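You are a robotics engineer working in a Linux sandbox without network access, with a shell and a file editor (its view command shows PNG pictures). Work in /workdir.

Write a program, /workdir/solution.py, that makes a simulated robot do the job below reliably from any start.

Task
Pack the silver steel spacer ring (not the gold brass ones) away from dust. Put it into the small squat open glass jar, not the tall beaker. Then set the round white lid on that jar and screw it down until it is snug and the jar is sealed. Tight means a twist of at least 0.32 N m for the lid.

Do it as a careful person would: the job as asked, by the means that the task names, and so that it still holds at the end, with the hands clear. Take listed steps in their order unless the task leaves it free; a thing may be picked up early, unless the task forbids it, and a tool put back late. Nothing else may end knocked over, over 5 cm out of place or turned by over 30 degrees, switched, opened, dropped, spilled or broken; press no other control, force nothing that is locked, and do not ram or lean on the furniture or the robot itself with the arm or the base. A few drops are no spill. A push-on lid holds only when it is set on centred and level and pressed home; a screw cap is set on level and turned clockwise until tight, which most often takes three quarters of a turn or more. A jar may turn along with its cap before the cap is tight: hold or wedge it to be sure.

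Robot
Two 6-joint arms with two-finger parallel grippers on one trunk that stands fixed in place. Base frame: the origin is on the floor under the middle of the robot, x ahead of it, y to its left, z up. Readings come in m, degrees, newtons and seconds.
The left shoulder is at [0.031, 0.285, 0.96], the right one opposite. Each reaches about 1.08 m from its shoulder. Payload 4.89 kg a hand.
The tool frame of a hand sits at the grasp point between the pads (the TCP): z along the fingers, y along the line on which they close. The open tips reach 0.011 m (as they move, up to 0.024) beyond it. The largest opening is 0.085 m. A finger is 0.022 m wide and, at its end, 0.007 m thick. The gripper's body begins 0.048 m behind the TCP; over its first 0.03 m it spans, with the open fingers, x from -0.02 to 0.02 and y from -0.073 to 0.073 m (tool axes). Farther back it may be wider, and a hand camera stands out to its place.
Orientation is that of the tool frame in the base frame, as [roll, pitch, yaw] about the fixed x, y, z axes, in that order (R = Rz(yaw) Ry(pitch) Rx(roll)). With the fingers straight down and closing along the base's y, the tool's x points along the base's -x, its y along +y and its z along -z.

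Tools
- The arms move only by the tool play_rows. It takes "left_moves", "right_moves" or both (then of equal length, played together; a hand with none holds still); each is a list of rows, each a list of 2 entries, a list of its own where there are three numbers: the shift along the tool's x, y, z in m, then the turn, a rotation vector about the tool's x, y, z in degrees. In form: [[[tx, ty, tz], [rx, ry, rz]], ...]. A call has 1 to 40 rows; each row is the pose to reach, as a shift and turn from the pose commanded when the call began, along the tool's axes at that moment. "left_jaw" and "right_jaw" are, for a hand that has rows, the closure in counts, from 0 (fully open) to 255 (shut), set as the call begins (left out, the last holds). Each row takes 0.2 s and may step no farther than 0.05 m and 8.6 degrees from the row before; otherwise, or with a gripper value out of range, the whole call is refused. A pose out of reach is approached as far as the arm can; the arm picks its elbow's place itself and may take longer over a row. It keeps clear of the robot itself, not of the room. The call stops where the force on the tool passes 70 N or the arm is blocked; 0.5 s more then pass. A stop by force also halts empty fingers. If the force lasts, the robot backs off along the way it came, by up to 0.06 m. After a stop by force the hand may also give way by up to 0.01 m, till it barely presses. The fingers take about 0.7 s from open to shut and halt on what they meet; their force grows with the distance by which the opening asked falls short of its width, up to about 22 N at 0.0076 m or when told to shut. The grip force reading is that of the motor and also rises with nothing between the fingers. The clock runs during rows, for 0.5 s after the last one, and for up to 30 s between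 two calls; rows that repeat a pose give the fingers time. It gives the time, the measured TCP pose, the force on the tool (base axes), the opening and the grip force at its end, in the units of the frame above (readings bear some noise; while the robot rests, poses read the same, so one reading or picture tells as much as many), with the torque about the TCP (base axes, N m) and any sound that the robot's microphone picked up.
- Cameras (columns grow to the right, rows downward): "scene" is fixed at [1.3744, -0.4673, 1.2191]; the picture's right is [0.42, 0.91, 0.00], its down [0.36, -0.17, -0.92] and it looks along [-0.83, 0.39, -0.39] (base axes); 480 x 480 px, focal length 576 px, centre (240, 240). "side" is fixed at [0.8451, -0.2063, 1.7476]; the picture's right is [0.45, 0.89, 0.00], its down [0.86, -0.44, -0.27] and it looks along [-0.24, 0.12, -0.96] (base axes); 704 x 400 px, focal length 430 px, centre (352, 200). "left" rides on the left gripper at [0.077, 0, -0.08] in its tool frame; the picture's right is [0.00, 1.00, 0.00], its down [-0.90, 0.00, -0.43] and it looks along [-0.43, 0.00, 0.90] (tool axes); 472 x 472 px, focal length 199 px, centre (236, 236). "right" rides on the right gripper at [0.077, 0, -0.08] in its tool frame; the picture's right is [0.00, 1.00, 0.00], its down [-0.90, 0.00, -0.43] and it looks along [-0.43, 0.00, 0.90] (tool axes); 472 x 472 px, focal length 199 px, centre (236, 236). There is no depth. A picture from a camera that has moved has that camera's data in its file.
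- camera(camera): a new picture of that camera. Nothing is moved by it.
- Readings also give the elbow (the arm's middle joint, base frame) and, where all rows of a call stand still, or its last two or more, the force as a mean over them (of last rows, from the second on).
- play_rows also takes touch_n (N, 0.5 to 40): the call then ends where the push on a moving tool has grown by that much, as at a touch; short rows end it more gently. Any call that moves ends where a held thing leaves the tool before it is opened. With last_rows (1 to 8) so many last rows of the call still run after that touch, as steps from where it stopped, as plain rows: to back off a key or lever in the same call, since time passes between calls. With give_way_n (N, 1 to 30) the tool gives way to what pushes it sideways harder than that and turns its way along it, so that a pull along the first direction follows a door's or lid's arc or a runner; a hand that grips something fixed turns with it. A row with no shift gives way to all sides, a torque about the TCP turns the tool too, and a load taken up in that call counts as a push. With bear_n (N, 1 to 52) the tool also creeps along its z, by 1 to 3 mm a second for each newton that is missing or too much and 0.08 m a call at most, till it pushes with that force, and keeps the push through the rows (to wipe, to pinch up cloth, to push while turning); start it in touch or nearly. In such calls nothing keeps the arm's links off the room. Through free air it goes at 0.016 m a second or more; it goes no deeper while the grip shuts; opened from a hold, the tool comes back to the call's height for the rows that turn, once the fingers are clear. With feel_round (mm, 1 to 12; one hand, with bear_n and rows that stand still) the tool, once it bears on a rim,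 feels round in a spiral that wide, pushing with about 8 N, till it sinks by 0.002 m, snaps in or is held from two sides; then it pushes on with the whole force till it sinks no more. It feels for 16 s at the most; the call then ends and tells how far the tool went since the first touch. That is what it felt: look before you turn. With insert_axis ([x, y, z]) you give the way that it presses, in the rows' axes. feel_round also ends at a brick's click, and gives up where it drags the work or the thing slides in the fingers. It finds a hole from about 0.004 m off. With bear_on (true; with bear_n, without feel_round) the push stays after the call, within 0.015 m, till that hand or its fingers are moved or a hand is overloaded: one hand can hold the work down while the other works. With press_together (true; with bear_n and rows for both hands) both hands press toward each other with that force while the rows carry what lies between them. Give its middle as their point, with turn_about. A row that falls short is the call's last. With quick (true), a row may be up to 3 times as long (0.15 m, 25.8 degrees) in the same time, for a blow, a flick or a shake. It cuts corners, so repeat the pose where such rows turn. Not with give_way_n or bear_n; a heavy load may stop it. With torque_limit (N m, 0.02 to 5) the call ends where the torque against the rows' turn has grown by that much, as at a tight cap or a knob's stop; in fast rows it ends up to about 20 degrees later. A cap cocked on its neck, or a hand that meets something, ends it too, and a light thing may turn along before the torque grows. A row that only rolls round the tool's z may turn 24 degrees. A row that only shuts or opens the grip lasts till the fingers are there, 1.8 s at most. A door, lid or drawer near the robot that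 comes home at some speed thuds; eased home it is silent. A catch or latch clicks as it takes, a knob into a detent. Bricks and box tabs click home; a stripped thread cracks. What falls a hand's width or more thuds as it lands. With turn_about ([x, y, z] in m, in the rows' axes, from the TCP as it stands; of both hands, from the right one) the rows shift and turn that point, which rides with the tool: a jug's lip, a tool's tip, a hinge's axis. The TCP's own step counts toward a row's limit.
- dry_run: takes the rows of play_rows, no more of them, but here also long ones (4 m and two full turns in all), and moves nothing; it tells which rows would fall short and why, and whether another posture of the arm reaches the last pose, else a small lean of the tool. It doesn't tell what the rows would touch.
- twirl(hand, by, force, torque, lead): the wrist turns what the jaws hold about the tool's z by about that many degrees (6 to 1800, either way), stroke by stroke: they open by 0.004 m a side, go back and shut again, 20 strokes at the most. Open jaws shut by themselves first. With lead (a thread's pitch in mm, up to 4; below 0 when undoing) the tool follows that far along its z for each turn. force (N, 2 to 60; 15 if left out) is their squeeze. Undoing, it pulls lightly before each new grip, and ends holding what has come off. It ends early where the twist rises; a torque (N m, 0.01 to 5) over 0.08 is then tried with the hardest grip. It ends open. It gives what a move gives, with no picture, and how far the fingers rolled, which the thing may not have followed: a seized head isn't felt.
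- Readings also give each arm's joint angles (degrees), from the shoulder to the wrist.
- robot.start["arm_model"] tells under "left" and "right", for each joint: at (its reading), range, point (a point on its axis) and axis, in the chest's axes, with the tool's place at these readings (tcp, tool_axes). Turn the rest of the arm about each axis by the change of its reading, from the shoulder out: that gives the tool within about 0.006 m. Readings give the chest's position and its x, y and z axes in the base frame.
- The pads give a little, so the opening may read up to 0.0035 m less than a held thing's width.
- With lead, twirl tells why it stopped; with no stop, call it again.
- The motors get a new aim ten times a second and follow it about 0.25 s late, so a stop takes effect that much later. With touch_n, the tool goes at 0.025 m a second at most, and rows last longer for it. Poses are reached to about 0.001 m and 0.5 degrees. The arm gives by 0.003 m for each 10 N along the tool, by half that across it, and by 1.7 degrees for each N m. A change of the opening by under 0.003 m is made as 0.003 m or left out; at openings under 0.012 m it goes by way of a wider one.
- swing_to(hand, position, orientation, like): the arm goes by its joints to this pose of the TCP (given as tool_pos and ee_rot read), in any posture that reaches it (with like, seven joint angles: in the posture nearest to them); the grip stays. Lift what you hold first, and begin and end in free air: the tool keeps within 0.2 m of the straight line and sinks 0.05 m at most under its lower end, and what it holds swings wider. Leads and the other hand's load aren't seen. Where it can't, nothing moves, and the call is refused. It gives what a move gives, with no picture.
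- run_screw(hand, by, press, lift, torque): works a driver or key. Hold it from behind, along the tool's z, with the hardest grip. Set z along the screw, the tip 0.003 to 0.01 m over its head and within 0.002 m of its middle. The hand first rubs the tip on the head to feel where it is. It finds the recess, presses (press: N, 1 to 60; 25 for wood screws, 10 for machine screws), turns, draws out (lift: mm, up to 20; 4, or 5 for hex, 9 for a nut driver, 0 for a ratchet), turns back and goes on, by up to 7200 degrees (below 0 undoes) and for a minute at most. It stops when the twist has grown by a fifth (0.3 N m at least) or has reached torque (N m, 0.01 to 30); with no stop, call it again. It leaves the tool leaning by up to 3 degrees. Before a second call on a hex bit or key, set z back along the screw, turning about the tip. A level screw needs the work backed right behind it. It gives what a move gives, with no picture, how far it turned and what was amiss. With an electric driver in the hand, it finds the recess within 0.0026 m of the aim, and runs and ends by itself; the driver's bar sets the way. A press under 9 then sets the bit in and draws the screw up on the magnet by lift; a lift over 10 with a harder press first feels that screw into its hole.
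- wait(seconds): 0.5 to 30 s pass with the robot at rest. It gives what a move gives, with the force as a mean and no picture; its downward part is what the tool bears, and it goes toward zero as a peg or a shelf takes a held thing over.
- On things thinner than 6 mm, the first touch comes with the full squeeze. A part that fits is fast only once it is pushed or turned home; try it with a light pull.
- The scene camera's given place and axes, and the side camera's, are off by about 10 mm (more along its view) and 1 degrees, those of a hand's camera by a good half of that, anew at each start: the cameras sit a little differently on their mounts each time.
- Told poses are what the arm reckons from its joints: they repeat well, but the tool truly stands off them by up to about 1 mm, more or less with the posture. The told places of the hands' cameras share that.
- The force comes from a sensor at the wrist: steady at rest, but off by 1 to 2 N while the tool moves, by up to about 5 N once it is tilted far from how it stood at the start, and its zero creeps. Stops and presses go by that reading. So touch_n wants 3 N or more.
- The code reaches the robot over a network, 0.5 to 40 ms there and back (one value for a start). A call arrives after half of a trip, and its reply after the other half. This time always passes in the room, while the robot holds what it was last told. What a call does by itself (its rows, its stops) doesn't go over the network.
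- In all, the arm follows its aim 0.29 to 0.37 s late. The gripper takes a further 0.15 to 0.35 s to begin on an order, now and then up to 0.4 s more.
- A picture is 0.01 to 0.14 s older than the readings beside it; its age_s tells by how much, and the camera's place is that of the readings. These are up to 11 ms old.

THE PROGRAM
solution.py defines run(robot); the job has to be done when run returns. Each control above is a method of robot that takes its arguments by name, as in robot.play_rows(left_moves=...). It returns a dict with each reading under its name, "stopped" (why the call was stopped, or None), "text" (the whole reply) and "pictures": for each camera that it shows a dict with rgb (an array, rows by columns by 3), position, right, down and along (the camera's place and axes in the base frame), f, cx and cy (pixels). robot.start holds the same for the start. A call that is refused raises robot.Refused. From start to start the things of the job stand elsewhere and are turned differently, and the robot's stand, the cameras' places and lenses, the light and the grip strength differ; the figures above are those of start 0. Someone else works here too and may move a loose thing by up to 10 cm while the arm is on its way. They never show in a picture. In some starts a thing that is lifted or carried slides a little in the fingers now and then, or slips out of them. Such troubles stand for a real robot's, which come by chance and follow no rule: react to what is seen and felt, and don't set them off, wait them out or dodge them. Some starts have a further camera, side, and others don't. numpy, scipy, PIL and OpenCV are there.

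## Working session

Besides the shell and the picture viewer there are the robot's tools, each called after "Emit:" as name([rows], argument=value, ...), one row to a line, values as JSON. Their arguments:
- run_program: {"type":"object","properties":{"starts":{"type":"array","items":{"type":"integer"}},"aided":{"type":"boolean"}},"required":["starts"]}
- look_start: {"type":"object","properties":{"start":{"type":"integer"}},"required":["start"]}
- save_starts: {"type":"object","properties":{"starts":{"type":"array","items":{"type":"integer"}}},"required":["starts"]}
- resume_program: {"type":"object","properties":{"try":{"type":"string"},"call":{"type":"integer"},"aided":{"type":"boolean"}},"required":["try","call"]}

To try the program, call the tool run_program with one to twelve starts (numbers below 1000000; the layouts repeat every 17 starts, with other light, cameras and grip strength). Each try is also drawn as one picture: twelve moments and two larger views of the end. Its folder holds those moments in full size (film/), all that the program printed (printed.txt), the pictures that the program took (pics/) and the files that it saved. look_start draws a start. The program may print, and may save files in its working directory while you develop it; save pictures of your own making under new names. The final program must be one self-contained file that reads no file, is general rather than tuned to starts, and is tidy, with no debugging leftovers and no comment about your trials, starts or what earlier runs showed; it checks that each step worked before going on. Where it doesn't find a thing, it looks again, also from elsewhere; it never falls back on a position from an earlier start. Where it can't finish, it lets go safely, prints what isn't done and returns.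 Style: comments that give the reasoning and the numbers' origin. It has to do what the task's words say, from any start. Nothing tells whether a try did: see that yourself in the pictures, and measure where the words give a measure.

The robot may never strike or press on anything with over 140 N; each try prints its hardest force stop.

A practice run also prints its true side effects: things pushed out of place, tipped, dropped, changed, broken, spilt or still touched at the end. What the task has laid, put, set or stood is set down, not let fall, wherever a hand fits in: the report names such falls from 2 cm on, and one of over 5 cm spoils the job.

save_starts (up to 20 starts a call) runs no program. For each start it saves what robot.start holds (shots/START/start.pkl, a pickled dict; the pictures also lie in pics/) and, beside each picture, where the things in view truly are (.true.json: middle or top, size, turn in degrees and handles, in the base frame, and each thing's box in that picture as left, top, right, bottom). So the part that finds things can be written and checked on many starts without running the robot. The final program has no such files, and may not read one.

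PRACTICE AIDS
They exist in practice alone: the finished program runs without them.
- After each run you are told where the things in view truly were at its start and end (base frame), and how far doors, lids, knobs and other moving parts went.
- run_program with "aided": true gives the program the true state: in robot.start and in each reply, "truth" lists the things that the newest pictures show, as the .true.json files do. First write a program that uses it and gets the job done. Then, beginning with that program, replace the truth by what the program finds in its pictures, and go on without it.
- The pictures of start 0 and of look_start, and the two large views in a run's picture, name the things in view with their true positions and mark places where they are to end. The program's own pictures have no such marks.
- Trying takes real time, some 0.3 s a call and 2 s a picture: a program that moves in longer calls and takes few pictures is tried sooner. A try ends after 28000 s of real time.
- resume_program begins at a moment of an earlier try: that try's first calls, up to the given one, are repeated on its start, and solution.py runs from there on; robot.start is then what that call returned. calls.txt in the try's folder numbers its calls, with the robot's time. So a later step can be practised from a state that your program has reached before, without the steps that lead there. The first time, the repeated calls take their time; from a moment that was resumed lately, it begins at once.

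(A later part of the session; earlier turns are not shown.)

```bash
cd /workdir; sed -n 1,330p src/d_job.py
```

```text
# ------------------------------------------------------------------------------ moving, looking

def apart(first, second):
    """The least gap between two sets of spheres."""
    return (cdist(first[:, :3], second[:, :3]) - first[:, 3:] - second[:, 3]).min()


class Workplace:
    """Both arms at the bench: clear ways through the room, and the search for the things."""

    def __init__(self, robot):
        self.robot = robot
        self.arms = Arm(robot, "left"), Arm(robot, "right")
        self.bench = Bench()
        self.wanted = [SPACER, LID, JAR]           # what to watch for in every scan
        self.hints = []                            # (promise, thing, place) not yet seen from close
        self.scanned = []

    def other(self, arm):
        return self.arms[arm is self.arms[0]]

    def gap(self, arm, pose, opening, flipped=False, load=None, without=None, avoid=None):
        """The room that the arm has in a pose; -1 if it is out of reach or cuts into the bench."""
        spheres = arm.spheres(pose, flipped, opening, load)
        if spheres is None or (spheres[:, 2] - spheres[:, 3]).min() < self.bench.z - 0.002:
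            return -1
        room = self.bench.clearance(spheres, without)
        return room if avoid is None else min(room, apart(spheres, avoid))

    def drawn_in(self, arm, pose):
        """The pose, moved toward the arm's base as far as it takes to be in reach (15 cm at most)."""
        for _ in range(30):
            if arm.posture(pose, arm.flipped):
                break
            pose = shifted(pose, -0.005 * direction(arm.bearing(pose)))
        return pose

    def cross(self, arm, target, least):
        """Up, across and down to a pose, on the lowest level from `least` on with 2 cm to spare.

        Nothing in the map overhangs, so going straight up or down is as clear as its lower end.
        """
        avoid, ways = self.other(arm).now(), []
        for level in self.bench.z + np.arange(least, 0.45, 0.03):
            corners = [shifted(pose, max(0, level - pose[2]) * UP) for pose in (arm.pose, target)]
            wish = between([arm.pose, *corners, target], 0.025, 8)
            way = [self.drawn_in(arm, pose) for pose in wish]
            ways.append((min(self.gap(arm, pose, arm.opening, arm.flipped, arm.load, avoid=avoid)
                             for pose, plumb in zip(way, wish) if pose is not plumb or pose[2] > level - 1e-6), way))
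            if ways[-1][0] > 0.02:
                break
        room, way = max(ways, key=lambda entry: entry[0])
        if room < 0.002:
            raise Hitch(f"no clear way for the {arm.name} arm")
        arm.go(*way)

    def rest_pose(self, arm, avoid):
        """A place to wait: drawn in, above all that is mapped and away from the spheres `avoid`."""
        poses = [np.r_[(arm.base + reach * direction(-arm.side * outward))[:2], self.bench.z + 0.33, 0, 0, 0]
                 for outward in (0, 20, -20, 40) for reach in (0.42, 0.34)]
        return max(poses, key=lambda pose: min(0.06, self.gap(arm, pose, OPEN, avoid=avoid)))

    def fold(self, arm, pose, flipped):
        """Refold the wrist. The hand swings wide, so it is done high up and close to the base."""
        def close_in(near):
            return np.r_[(arm.base + 0.58 * direction(arm.bearing(near)))[:2], self.bench.z + 0.33, near[3:]]

        rest = self.rest_pose(arm, self.other(arm).now())
        self.cross(arm, rest if flipped else close_in(arm.pose), 0.23)
        arm.swing(close_in(pose) if flipped else rest, flipped)

    def park(self, arm, avoid):
        rest = self.rest_pose(arm, avoid)
        if arm.flipped:
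            self.fold(arm, rest, False)
        if np.linalg.norm(arm.pose[:3] - rest[:3]) > 0.01:
            self.cross(arm, rest, 0.23)

    def travel(self, arm, target, flipped=False):
        """Take an arm to a pose anywhere, after the other one has made way.

        An empty hand keeps above the tallest things on the bench, mapped or not. A load goes just
        above the height of the jar, which keeps a fall short.
        """
        spheres, other = arm.spheres(target, flipped, arm.opening), self.other(arm)
        if spheres is None:
            raise Hitch(f"out of the {arm.name} arm's reach")
        if not other.load:
            self.park(other, np.r_[spheres, arm.now()])
        if arm.flipped != flipped:
            self.fold(arm, target, flipped)
        self.cross(arm, target, 0.10 if arm.load else 0.23)

    def snap(self, arm):
        picture = self.robot.camera(camera=arm.name)["pictures"][arm.name]
        return View(picture, self.bench.mounts[arm.name], arm.opening, arm.load is not None)

    def views_from(self, arm, poses):
        views = []
        for pose in poses:
            arm.go(pose)
            views.append(self.snap(arm))
        return views

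    def digest(self, views, centre, reach):
        """Calibrate on a scan, map it, and note what in it looks like a thing of the job."""
        bench = self.bench
        if not bench.calibrate(views):
            return
        bench.chart(views, centre, np.concatenate([arm.now() for arm in self.arms]))
        for thing in self.wanted:
            for score, place in sightings(thing, views, bench.z, centre, reach, 0.0015):
                # The post holders are rings like the spacer, but more than twice as tall.
                height = np.median(bench.heights[bench.grid.distance(place) < thing.radius])
                if score > 0.6 * thing.sure and height < thing.height + 0.011:
                    self.hints.append((min(score / thing.sure, 1.5), thing, place))

    def survey(self):
        """A first look from where the hands start, which is known to be free, leaning outward."""
        bench = self.bench
        starts = [arm.pose[:3] + 0.04 * UP for arm in self.arms]
        for outward in (0, 45):
            for arm, start in zip(self.arms, starts):
                arm.jaws(OPEN)
                pose = np.r_[start, -arm.side * outward, 0, -25]
                # Parallel views give distances whatever the camera's mount; two unequal
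                # baselines rule out a match with the neighbouring hole.
                views = self.views_from(arm, [shifted(pose, (0, -arm.side * y, 0)) for y in (0.07, 0.05, 0)])
                if bench.z is None:
                    bench.guess_level(views[1], views[::2])
                if bench.z is not None and bench.calibrate(views):
                    views = self.views_from(arm, [spun(pose, angle) for angle in range(-105, 106, 35)])
                    self.digest(views, start + 0.2 * direction(pose[3]), 0.55)
                arm.go(np.r_[start, 0, 0, 0])
            if bench.views:
                return
        raise Stuck("no bench in view")

    def scan(self, place):
        """Look at a place from all round, by rolling the hand about an axis that points at it."""
        self.scanned.append(place)
        self.hints = [hint for hint in self.hints if np.linalg.norm(hint[2] - place) > 0.03]
        arms = [arm for arm in self.arms if arm.load] or sorted(self.arms, key=lambda arm: arm.span(place))
        for arm, height, tilt in ((arm, height, tilt) for arm in arms
                                  for height in (0.23, 0.28, 0.33) for tilt in (0, 10, 20, 30, 40)):
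            yaw = arm.bearing(place)
            eye = np.r_[place, self.bench.z + height] - height * np.tan(np.radians(tilt)) * direction(yaw)
            poses = [spun(np.r_[eye, yaw, 0, -tilt], angle) for angle in range(-140, 141, 35)]
            if all(self.gap(arm, pose, OPEN, load=arm.load) > 0.015 for pose in poses):
                if not arm.load:
                    arm.jaws(OPEN)
                poses = poses[::-1] if arm.pose[3] > yaw else poses
                self.travel(arm, poses[0])
                views = self.views_from(arm, poses)
                self.digest(views, place, 0.42)
                return views
        return None

    def unexplored(self):
        """The unscanned part of the bench that is nearest to the things seen so far, or None."""
        bench = self.bench
        cells = bench.grid.place(np.argwhere(bench.inland()[::5, ::5] > 0.08) * 5)
        cells = cells[cdist(cells, [arm.base[:2] for arm in self.arms]).min(1) < 1.0]
        if self.scanned:
            cells = cells[cdist(cells, self.scanned).min(1) > 0.2]
        middle = np.mean(list(bench.places.values()) or [arm.pose[:2] for arm in self.arms], 0)
        return cells[np.linalg.norm(cells - middle, axis=1).argmin()] if len(cells) else None

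    def find(self, thing):
        """Where a thing stands. If that is not known, scan likely places, then new ground."""
        bench = self.bench
        for attempt in range(12):
            if thing in bench.places:
                return bench.places[thing]
            hints = [hint for hint in self.hints if hint[1] is thing]
            promise, _, place = max(hints, key=lambda hint: hint[0], default=(0, None, None))
            if promise < 0.85 and (place is None or attempt % 2):
                place = self.unexplored() if self.unexplored() is not None else place
            if place is None:
                break
            views = self.scan(place)
            close = [hint for hint in self.hints if hint[1] is thing and np.linalg.norm(hint[2] - place) <= 0.03]
            self.hints = [hint for hint in self.hints if not any(hint is entry for entry in close)]
            if close:
                for score, spot in sightings(thing, views, bench.z, place, 0.03, 0.00075)[:1]:
                    if score > thing.sure:
                        bench.put(thing, spot)
                        self.hints = [hint for hint in self.hints if hint[1] is not thing]
        if thing not in bench.places:
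            raise Stuck(f"the {thing.name} was not found")
        return bench.places[thing]

    def forget(self, thing, place):
        """A thing is not where it was thought to be; the search for it begins at this place."""
        self.bench.places.pop(thing, None)
        self.hints = [hint for hint in self.hints if hint[1] is not thing] + [(2.0, thing, np.array(place[:2]))]
        self.scanned = []

    def viewpoint(self, arm, pose, thing, flipped):
        """A pose above the given one from which the camera has a clear view of a thing, or None.

        A view is the more exact the nearer and the steeper it is.
        """
        top = np.r_[self.bench.places[thing], self.bench.z + thing.edges[0][1]]
        # The mask's last rows lie 25 and 31 degrees off the tool's axis, its gap reaches to 62.
        limit = 24 if arm.load else 60 if arm.opening == OPEN else 30
        avoid, choices = self.other(arm).now() if self.other(arm).load else None, []
        for rise in np.arange(0.08 if flipped else 0.035, 0.25, 0.015):
            for back in (0, 0.025, 0.05, 0.075):
                eye = shifted(above(pose, rise), back * direction(pose[3]))
                ray = top - eye[:3] - axes(eye) @ CAMERA
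                length, (aside, _, ahead) = np.linalg.norm(ray), axes(eye).T @ ray
                if np.degrees(np.arctan2(-aside, ahead) + (thing.radius + 0.003) / length) < limit:
                    choices.append((length ** 3 / ray[2] ** 2 + back / 2, rise, eye, ray))
        for _, rise, eye, ray in sorted(choices, key=lambda choice: choice[0]):
            cone = np.array([[*(top - part * ray), 0.004 + 0.6 * thing.radius * (1 - part)]
                             for part in np.linspace(0.05, 0.9, 40)])
            room = [self.gap(arm, place, arm.opening, flipped, arm.load, avoid=avoid)
                    for place in (eye, above(pose, rise))]
            if self.bench.clearance(cone, thing) > 0 and room[0] > 0.008 and room[1] > 0:
                return eye
        return None

    def sight(self, arm, pose, thing, flipped=False):
        """Go above a pose, with a last look at the thing there. Returns the pose as that look
        corrects it, or None if the thing has gone."""
        place, eye = self.bench.places[thing], self.viewpoint(arm, pose, thing, flipped)
        self.travel(arm, above(pose, 0.08) if eye is None else eye, flipped)
        if eye is not None:
            seen = sightings(thing, [self.snap(arm)], self.bench.z, place, 0.008, 0.0005)
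            if not seen or seen[0][0] < 0.85 * thing.sure:
                self.forget(thing, place)
                return None
            self.bench.put(thing, seen[0][1])
            pose = shifted(pose, np.r_[seen[0][1] - place, 0])
            arm.go(above(pose, eye[2] - pose[2]), step=0.02)
        return pose

    def back_off(self, arm, rise):
        """Leave along the line of approach."""
        arm.go(*(self.drawn_in(arm, above(arm.pose, part)) for part in (0.015, rise / 2, rise)), step=0.02)

    def free_spots(self, near):
        """Bare places for a thing, 4.5 cm from the bench's edge and 6 cm from all else, nearest first."""
        bench = self.bench
        spots = bench.grid.place(np.argwhere(bench.inland()[::5, ::5] > 0.045) * 5)
        for spot in spots[np.argsort(np.linalg.norm(spots - near[:2], axis=1))[:1200]]:
            if bench.clearance(np.array([[*spot, bench.z + 0.01, 0]]), CAPPED) > 0.06:
                yield spot


# ----------------------------------------------------------------------------------------- job

class Job(Workplace):
    """The steps of the task, each of which checks its own result."""

    PLAY = 0.011           # the jaws open this much wider than a thing to go round it
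    TIP_HEIGHT = 0.003     # a pinch leaves the lowest 3 mm of a thing free
    HOLD_TILT = 70         # of the hand that holds the jar: its fingers stay below the lid ...
    HOLD_HEIGHT = 0.021    # ... and its body above the bench, with the pads centred this high
    STROKE = 70            # the turn of the lid in one grip; more would bring the hands together

    def __init__(self, robot):
        super().__init__(robot)
        self.jar_home = None                       # the holding hand's pose where it took the jar

    def pinch(self, thing, place, yaw, tilt, height=0.0):
        """The pose for a thing at a place with its foot at a height, pinched at the fingertips.

        A tilted hand holds it near the pads' lower corner, where they reach farthest down.
        """
        pose = np.r_[np.zeros(3), yaw, 0, -tilt]
        frame, tip = axes(pose), fingertip(2 * thing.radius)
        pose[:2] = place - (frame @ (0.005 * np.clip(tilt / 20, -1, 1), 0, tip))[:2]
        pose[2] = self.bench.z + height + self.TIP_HEIGHT - (frame @ (0.011 * np.sign(tilt), 0, tip))[2]
        return pose

    def best_pinch(self, arm, thing, place, tilt, height, without):
        """The pinch with most room along its line of approach: (room up to 15 mm, pose)."""
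        best = -1, None
        for angle in sorted(range(-165, 166, 5), key=abs):
            pose = self.pinch(thing, place, arm.bearing(place) - 9 * arm.side + angle, tilt, height)
            room = 0.015
            for rise in (0, 0.08, 0.015, 0.035, 0.055):
                if room > best[0] + 0.0005:
                    room = min(room, self.gap(arm, above(pose, rise), 2 * thing.radius + self.PLAY, without=without))
            if room > best[0] + 0.0005:
                best = room, pose
        return best

    def plan_carry(self, thing, target, height):
        """The arm and pinch for taking a thing to a place, or None. The hand keeps its tilt on
        the way, so that the thing stays level; 10 degrees of tilt are worth 1.5 mm of room."""
        place, best, plan = self.bench.places[thing], -0.008, None
        for tilt in (0, 10, 20, -10, 30, -20, 40):
            for arm in sorted(self.arms, key=lambda arm: max(arm.span(place), arm.span(target))):
                if 0.015 - 0.00015 * abs(tilt) > best:
                    room, pose = self.best_pinch(arm, thing, place, tilt, 0, thing)
                    if room > -0.003:
                        room = min(room, self.best_pinch(arm, thing, target, tilt, height, JAR)[0])
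                    if room > -0.003 and room - 0.00015 * abs(tilt) > best:
                        best, plan = room - 0.00015 * abs(tilt), (arm, pose)
        return plan

    def pick(self, arm, thing, pose):
        """Take a thing off the bench. The open tips first touch the bench, to know their height."""
        bench, width = self.bench, 2 * thing.radius
        arm.jaws(width + self.PLAY)
        pose = self.sight(arm, pose, thing)
        if pose is None:
            raise Hitch(f"the {thing.name} has been moved")
        place, slack = bench.places[thing], 0.0025 if bench.felt else 0.007
        drop = self.TIP_HEIGHT + (fingertip(width) - fingertip(arm.opening)) * -axes(pose)[2, 2]
        blocked = arm.move(above(pose, 0.015), step=0.005, touch_n=5)
        error = None if blocked else arm.feel_down(shifted(pose, -drop * UP), slack)
        if error is None or error > slack:
            self.forget(thing, place)
            raise Hitch(f"the fingers did not come down beside the {thing.name}")
        bench.felt_at(bench.z + error)
        arm.go(shifted(pose, error * UP), step=0.004)
        arm.jaws(0)
        if not arm.holds(thing):
            self.forget(thing, place)
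            raise Hitch(f"the jaws missed the {thing.name}")
        del bench.places[thing]
        arm.take_up(thing, np.r_[place, bench.z], -pose[5])
        self.back_off(arm, 0.08)
```

```bash
cd /workdir; sed -n 330,630p src/d_job.py; cat dv.py; cat probe2.py; ls; ls runs | tail -20
```

```text
    def pose_for_load(self, arm, place, height, without):
        """The pose that stands the load level at a height over a place."""
        thing, foot, tilt = arm.load
        pose = self.best_pinch(arm, thing, place, tilt, height, without)[1]
        if pose is None:
            raise Hitch(f"the {arm.name} hand cannot bring the {thing.name} there")
        return np.r_[np.r_[place, self.bench.z + height] - axes(pose) @ foot, pose[3:]]

    def check_load(self, arm):
        if not arm.holds(arm.load.thing):
            raise Hitch(f"the {arm.load.thing.name} slipped out")

    def release(self, arm, rise):
        arm.jaws(OPEN if arm.flipped else 2 * arm.load.thing.radius + self.PLAY)
        arm.load = None
        self.back_off(arm, rise)

    def set_down(self, arm, spots):
        """Stand the spacer or the lid on the first of some spots that the hand can reach."""
        thing, _, tilt = arm.load
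        for spot in spots:
            if self.best_pinch(arm, thing, spot, tilt, 0, None)[0] > 0.01:
                pose = self.pose_for_load(arm, spot, 0, None)
                self.travel(arm, above(pose, 0.07))
                if not arm.move(above(pose, 0.015), step=0.005, touch_n=5):
                    arm.feel_down(pose, 0.004)
                self.forget(thing, spot)
                self.release(arm, 0.07)
                return
        raise Stuck(f"no place to set the {thing.name} down")

    def bring_over_jar(self, thing, height):
        """Fetch a thing and hold it 15 mm above the pose that puts its foot at a height on the
        jar's axis. Returns the arm and that pose."""
        self.find(thing)
        plan = self.plan_carry(thing, self.find(JAR), height)
        if plan is None:
            self.relay(thing)
            plan = self.plan_carry(thing, self.find(JAR), height)
        if plan is None:
            self.forget(thing, self.find(thing))
            raise Hitch(f"no way to take the {thing.name} to the jar")
        arm = plan[0]
        self.pick(arm, thing, plan[1])
        for _ in range(3):
            pose = self.sight(arm, self.pose_for_load(arm, self.find(JAR), height, JAR), JAR)
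            self.check_load(arm)
            if pose is not None:
                arm.go(above(pose, 0.015), step=0.005, touch_n=5)
                return arm, pose
        raise Hitch("the jar is not where it was seen")

    def relay(self, thing):
        """No arm reaches both a thing and the jar: set it down where the jar's arm can take it."""
        place, jar = self.bench.places[thing], self.bench.places[JAR]
        spots = [spot for spot in self.free_spots((place + jar) / 2)
                 if max(arm.span(spot) for arm in self.arms) < 0.95][:40:8]
        for spot in spots:
            plan = self.plan_carry(thing, spot, 0)
            if plan:
                self.pick(plan[0], thing, plan[1])
                self.set_down(plan[0], [spot])
                self.find(thing)
                return

    def pack(self):
        """Put the spacer in the jar. The fingers are too wide for its mouth, so they go down to
        the rim, with the spacer already in the neck, and open there."""
        if np.linalg.norm(self.find(SPACER) - self.find(JAR)) > JAR.radius:
            arm, pose = self.bring_over_jar(SPACER, JAR.height - self.TIP_HEIGHT)
            jar, error = self.bench.places[JAR], arm.feel_down(pose, 0.006)
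            self.check_load(arm)
            if error is None or error > 0.002:
                self.back_off(arm, 0.04)
                self.forget(JAR, jar)
                raise Hitch("the spacer did not enter the jar's mouth")
            arm.go(shifted(arm.pose, 0.001 * UP))
            self.release(arm, 0.05)
            # From nearly straight above, the camera looks in through the mouth.
            eye = shifted(arm.pose, np.r_[jar - (arm.pose[:3] + axes(arm.pose) @ CAMERA)[:2], 0] / 2)
            if self.gap(arm, eye, arm.opening) > 0.01:
                arm.go(eye)
            seen = sightings(SPACER, [self.snap(arm)], self.bench.z + JAR_FLOOR, jar, 0.014, 0.0005)
            if not seen or seen[0][0] < 0.8 * SPACER.sure:
                self.forget(SPACER, jar)
                raise Hitch("the spacer is not seen in the jar")
        self.bench.places.pop(SPACER, None)
        self.wanted = [LID, JAR]

    def seat(self, arm, pose):
        """Lower the lid until it rests on the thread; False if it stays on the rim, 6 mm higher.

        It has only about a millimetre of play. Rubbed over the rim it would drag the light jar
        along, so it hops over a honeycomb of points, farthest along the pads, where the jaws have
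        not centred it.
        """
        comb = [0.0012 * (i + j / 2) + 0.00104j * j for i in range(-6, 7) for j in range(-3, 4)]
        first = None
        for hop in sorted(comb, key=lambda hop: np.hypot(hop.real, 1.4 * hop.imag))[:40]:
            spot = shifted(pose, abs(hop) * direction(pose[3] + np.angle(hop, deg=True)))
            if first is not None:
                arm.go(shifted(arm.pose, 0.002 * UP), shifted(spot, (first + 0.002) * UP))
            error = arm.feel_down(spot, 0.007)
            self.check_load(arm)
            if error is None:
                return False
            first = error if first is None else first
            if error < max(0.004, first - 0.004):
                return True
        return False

    def cover(self):
        """Set the lid on the jar, and see that it stays there."""
        arm, pose = self.bring_over_jar(LID, LID_SEAT)
        if not self.seat(arm, pose):
            self.back_off(arm, 0.04)
            self.forget(JAR, self.bench.places[JAR])
            raise Hitch("the lid did not settle on the jar")
        jar = self.bench.places.pop(JAR)
        self.release(arm, 0.06)
        self.wanted = [CAPPED]
        self.bench.put(CAPPED, jar)
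        arm.jaws(OPEN)
        self.sight(arm, pose, CAPPED)
        self.find(CAPPED)

    def hold_pose(self, place, yaw):
        """The hand round the jar, camera on top, with the jar's axis at the middle of the pads."""
        pose = np.r_[place, self.bench.z + self.HOLD_HEIGHT, yaw, 0, self.HOLD_TILT]
        return shifted(pose, -0.013 * axes(pose)[:, 2])

    def stroke_start(self, top, hold, place):
        """The pose in which the upper hand begins a stroke, or None. Its camera keeps to the far
        side from the holding hand, whose own camera stands up beside the jar."""
        height = self.bench.z + LID_SEAT + self.TIP_HEIGHT + fingertip(2 * LID.radius)
        for offset in (0, 12, -12):
            middle = top.bearing(place) + wrap(hold[3] + offset - top.bearing(place))
            poses = [np.r_[place, height + rise, middle + part * self.STROKE, 0, 0]
                     for rise in (0, 0.06) for part in (0.5, 0, -0.5)]
            if all(self.gap(top, pose, 0.06, without=CAPPED) > 0.005 for pose in poses):
                return poses[0]
        return None

    def work_spots(self, jar):
        """Where the lid might be screwed down, the best first: where the jar stands, on free bench,
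        or, if the arms share no part of the bench, in the air just in front of it."""
        yield jar
        yield from self.free_spots(jar)
        between_arms = np.array([(x, y) for x in np.arange(0.4, 0.9, 0.02) for y in np.arange(-0.4, 0.4, 0.02)])
        yield from between_arms[np.argsort(np.linalg.norm(between_arms - jar, axis=1))]

    def plan_sealing(self):
        """Which hand holds the jar, in what pose it takes it, where it holds it for the other hand."""
        jar, grips = self.bench.places[CAPPED], {}
        for arm in self.arms:
            poses = [self.hold_pose(jar, arm.bearing(jar) + 180 + angle) for angle in sorted(range(-70, 71, 10), key=abs)]
            grips[arm] = [pose for pose in poses if all(
                self.gap(arm, shifted(pose, rise * UP), OPEN, True, without=CAPPED) > 0.008 for rise in (0, 0.04, 0.08))]
        for spot in self.work_spots(jar):
            for top in sorted(self.arms, key=lambda arm: arm.span(spot)):
                holder = self.other(top)
                for grip in grips[holder] if top.span(spot) < 0.92 else ():
                    hold = self.hold_pose(spot, grip[3] + holder.bearing(spot) - holder.bearing(jar))
                    start = self.stroke_start(top, hold, spot)
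                    load = Load(CAPPED, axes(grip).T @ (np.r_[jar, self.bench.z] - grip[:3]), -self.HOLD_TILT)
                    if start is not None and all(self.gap(holder, pose, 2 * JAR.radius, True, load, CAPPED) > 0.008
                                                 for pose in between([grip, hold], 0.02, 8)):
                        return holder, grip, hold, start
        self.forget(CAPPED, jar)
        raise Hitch("no way to bring both hands to the jar")

    def shift_jar(self, holder, target):
        """Carry the jar to another pose of the holding hand, 8 mm above the bench."""
        if np.linalg.norm(holder.pose[:2] - target[:2]) > 0.012:
            holder.go(shifted(holder.pose, 0.008 * UP), step=0.004)
            holder.go(shifted(target, 0.008 * UP), step=0.012)
            holder.move(target, step=0.001, touch_n=4)
        self.check_load(holder)

    def screw(self, top, start):
        """Turn the lid clockwise, stroke by stroke, until the wrist feels the twist aimed for.

        The hand sinks with the thread. It goes fast while the lid runs freely (0.04 N m), then in
        steps of 4 degrees, about 0.08 N m each, reading the twist at rest after each step.
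        """
        zero, turned, seated_at, peak = top.twist, 0.0, None, 0.0
        for _ in range(14):
            top.jaws(0)
            if not top.holds(LID):
                raise Hitch("the upper hand missed the lid")
            while peak < SNUG and top.pose[3] > start[3] - self.STROKE + 2:
                before = top.pose[3]
                angle = min(before - start[3] + self.STROKE, 4 if seated_at is not None else self.STROKE)
                angles = np.linspace(0, angle, int(angle / 6) + 2)[1:]
                rows = [[[0, 0, PITCH * part / 360], [0, 0, part]] for part in np.r_[angles, angle]]
                stopped = top.play(rows, torque_limit=0.12 if seated_at is None else 0.5)
                turned += before - top.pose[3]
                peak = max(peak, top.twist - zero)
                if seated_at is None and (stopped or peak > 0.12):
                    seated_at = turned
                # Far past the seat with no more twist, the jar or the lid turns in the fingers.
                if seated_at is not None and turned > seated_at + 100:
                    break
            top.jaws(2 * LID.radius + self.PLAY)
            if peak >= SNUG or (seated_at is not None and turned > seated_at + 100):
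                break
            top.go(shifted(start, -min(PITCH * turned / 360, 0.003) * UP))
        return turned, peak

    def seal(self):
        """Hold the jar, which would otherwise turn with its lid, and screw the lid down."""
        bench = self.bench
        self.find(CAPPED)
        holder, grip, hold, start = self.plan_sealing()
        top = self.other(holder)
        holder.jaws(OPEN)
        grip = self.sight(holder, grip, CAPPED, flipped=True)
        if grip is None:
            raise Hitch("the jar has been moved")
        jar = bench.places[CAPPED]
        blocked = holder.move(grip, step=0.005, touch_n=6)
        if not blocked:
            holder.jaws(0)
        if blocked or not holder.holds(CAPPED):
            self.forget(CAPPED, jar)
            raise Hitch("the holding hand missed the jar")
        del bench.places[CAPPED]
        holder.take_up(CAPPED, np.r_[jar, bench.z], -self.HOLD_TILT)
        self.jar_home = grip
        self.shift_jar(holder, hold)

        top.jaws(OPEN)
        bench.put(CAPPED, holder.foot()[:2])
        start = self.sight(top, np.r_[holder.foot()[:2], start[2:]], CAPPED)
        bench.places.pop(CAPPED, None)
        if start is None:
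            raise Hitch("the lid is not seen on the jar")
        top.jaws(2 * LID.radius + self.PLAY)
        top.go(start, step=0.005, touch_n=5)
        turned, peak = self.screw(top, start)
        self.let_go()
        if peak < 1.15 * TIGHT:
            raise Hitch(f"the lid took only {peak:.2f} N m")
        print(f"The spacer is in the jar; the lid was turned {turned:.0f} degrees, to {peak:.2f} N m.")

    def let_go(self):
        """Leave both hands empty and lifted; whatever they still hold is set down first."""
        for arm in sorted(self.arms, key=lambda arm: arm.load is not None):
            if arm.load and not arm.holds(arm.load.thing):
                self.forget(arm.load.thing, arm.foot())
                arm.load = None
            if arm.load is None:
                if arm.shut:
                    arm.jaws(OPEN if arm.flipped else min(OPEN, max(arm.width, 0.02) + self.PLAY))
                if arm.pose[2] < self.bench.z + 0.1:
                    self.back_off(arm, self.bench.z + 0.13 - arm.pose[2])
            elif arm.load.thing is CAPPED:
                self.park(self.other(arm), np.r_[arm.now(), arm.spheres(self.jar_home, True, OPEN)])
                self.shift_jar(arm, self.jar_home)
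                self.bench.put(CAPPED, arm.foot()[:2])
                self.release(arm, 0.09)
            else:
                self.set_down(arm, self.free_spots(arm.pose))

    def insist(self, step):
        """Do a step; after a hitch, put things in order and begin it again."""
        for _ in range(5):
            try:
                self.let_go()
                return step()
            except (Hitch, self.robot.Refused) as hitch:
                print(f"Once more: {hitch}")
        raise Stuck("five attempts failed")

    def withdraw(self):
        """Empty the hands and take them away from the bench."""
        try:
            if self.bench.z is not None:
                self.let_go()
                for arm in self.arms:
                    self.park(arm, self.other(arm).now())
        except (Hitch, Stuck, self.robot.Refused) as trouble:
            print(f"The hands stay where they are: {trouble}")


def run(robot):
    job = Job(robot)
    steps = [("putting the spacer in the jar", job.pack), ("setting the lid on", job.cover),
             ("screwing the lid tight", job.seal)]
    try:
        job.survey()
        while steps:
            job.insist(steps[0][1])
            steps.pop(0)
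    except (Hitch, Stuck, robot.Refused) as trouble:
        print(f"Stopped: {trouble}. Not done: {', '.join(name for name, _ in steps)}.")
    job.withdraw()
import pickle,time,sys,glob
from mont import mont
exec(''.join(open(f).read() for f in('src/a_head.py','src/b_vision.py','src/c_arm.py','src/d_job.py')))
np.set_printoptions(precision=4,suppress=True,linewidth=220)
def loadrun(d):
    V,mounts,z,H,bare=pickle.load(open(d+'/log.pkl','rb'))
    class R: start=pickle.load(open('/workdir/shots/0/start.pkl','rb'))
    j=Job(R); b=j.bench; b.z=z; b.heights=H.astype(np.float32); b.bare=bare
    for h in mounts: b.mounts[h][:]=mounts[h]
    views=[]
    for e in V:
        e['rgb']=cv2.imdecode(e['rgb'],1); v=View(e,b.mounts[e['hand']],e['opening'],bool(e['load'])); v.e=e; views.append(v)
    return j,views
def showmap(b,c,r,scale=4):
    h=b.heights; im=cv2.applyColorMap(np.clip(h/0.22*255,0,255).astype(np.uint8),cv2.COLORMAP_TURBO); im[h<=0]=0; im[(h<=0)&(b.inland()>0)]=60; im[(h<=0)&b.bare]=90
    i,j=b.grid.index(np.array(c)); k=int(r/0.004); im[i,j]=255
    im=np.pad(im,((k,k),(k,k),(0,0)))
    return cv2.resize(im[i:i+2*k+1,j:j+2*k+1][::-1,::-1],None,fx=scale,fy=scale,interpolation=0)

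def _probe(rob):
    _S['rob']=rob; _S['res']=1; job=_S['job']=_Up(open(__import__('glob').glob('/workdir/runs/015_start8/state3*')[0],'rb')).load()
    arm=job.arms[0]; b=job.bench
    def tr():
        rob.camera(camera='left'); return _ts()[33:]
    start=np.r_[0.5935,0.5892,b.z+LID_SEAT+0.001+fingertip(0.044),160,0,0]
    arm.jaws(0.055); arm.go(above(start,0.04)); arm.go(start,step=0.005); print(tr())
    arm.jaws(0)
    r=rob.play_rows(left_moves=[[[0,0,0],[0,0,0]]]*8,bear_n=15); arm.read(r)
    r=rob.play_rows(left_moves=[[[0,0,0],[0,0,a]] for a in range(8,225,8)],bear_n=15); arm.read(r); arm.pose[3]=wrap(arm.pose[3]); print(arm.pose,arm.force,arm.twist,tr())
    arm.jaws(0.055); arm.move(above(start,0.0)); arm.move(above(start,-0.003)); arm.move(above(start,-0.003))
    arm.jaws(0)
    for press in (15,25,35,45):
        r=rob.play_rows(left_moves=[[[0,0,0],[0,0,0]]]*8,bear_n=press); arm.read(r); print('press',press,arm.pose,arm.force,arm.twist)
        for k in range(3):
            r=rob.play_rows(left_moves=[[[0,0,0],[0,0,a]] for a in (4,8,12,16,16)],bear_n=press); arm.read(r); print('  ',arm.pose[2:4],arm.force,arm.twist,r['stopped'],tr())
_run=_probe
__pycache__
build.sh
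cal2.py
cal_all.py
cnt.txt
data
dv.py
exlib.py
lg.sh
main.py
mont.py
p1.py
p2.py
p3.py
p4.py
p5.py
pics
probe1.py
probe2.py
runs
shots
solution.py
src
st.py
st2.py
start0
t1.py
t2.py
t3.py
t4.py
t5.py
t6.py
t7.py
t8.py
t9.py
v
vis.py
009_start9
010_start17
010_start18
010_start22
010_start23
010_start25
010_start28
011_start0
011_start1
011_start5
011_start8
012_start1
013_start1
014_start1
015_start0
015_start1
015_start5
015_start8
016_start8
017_start8
```

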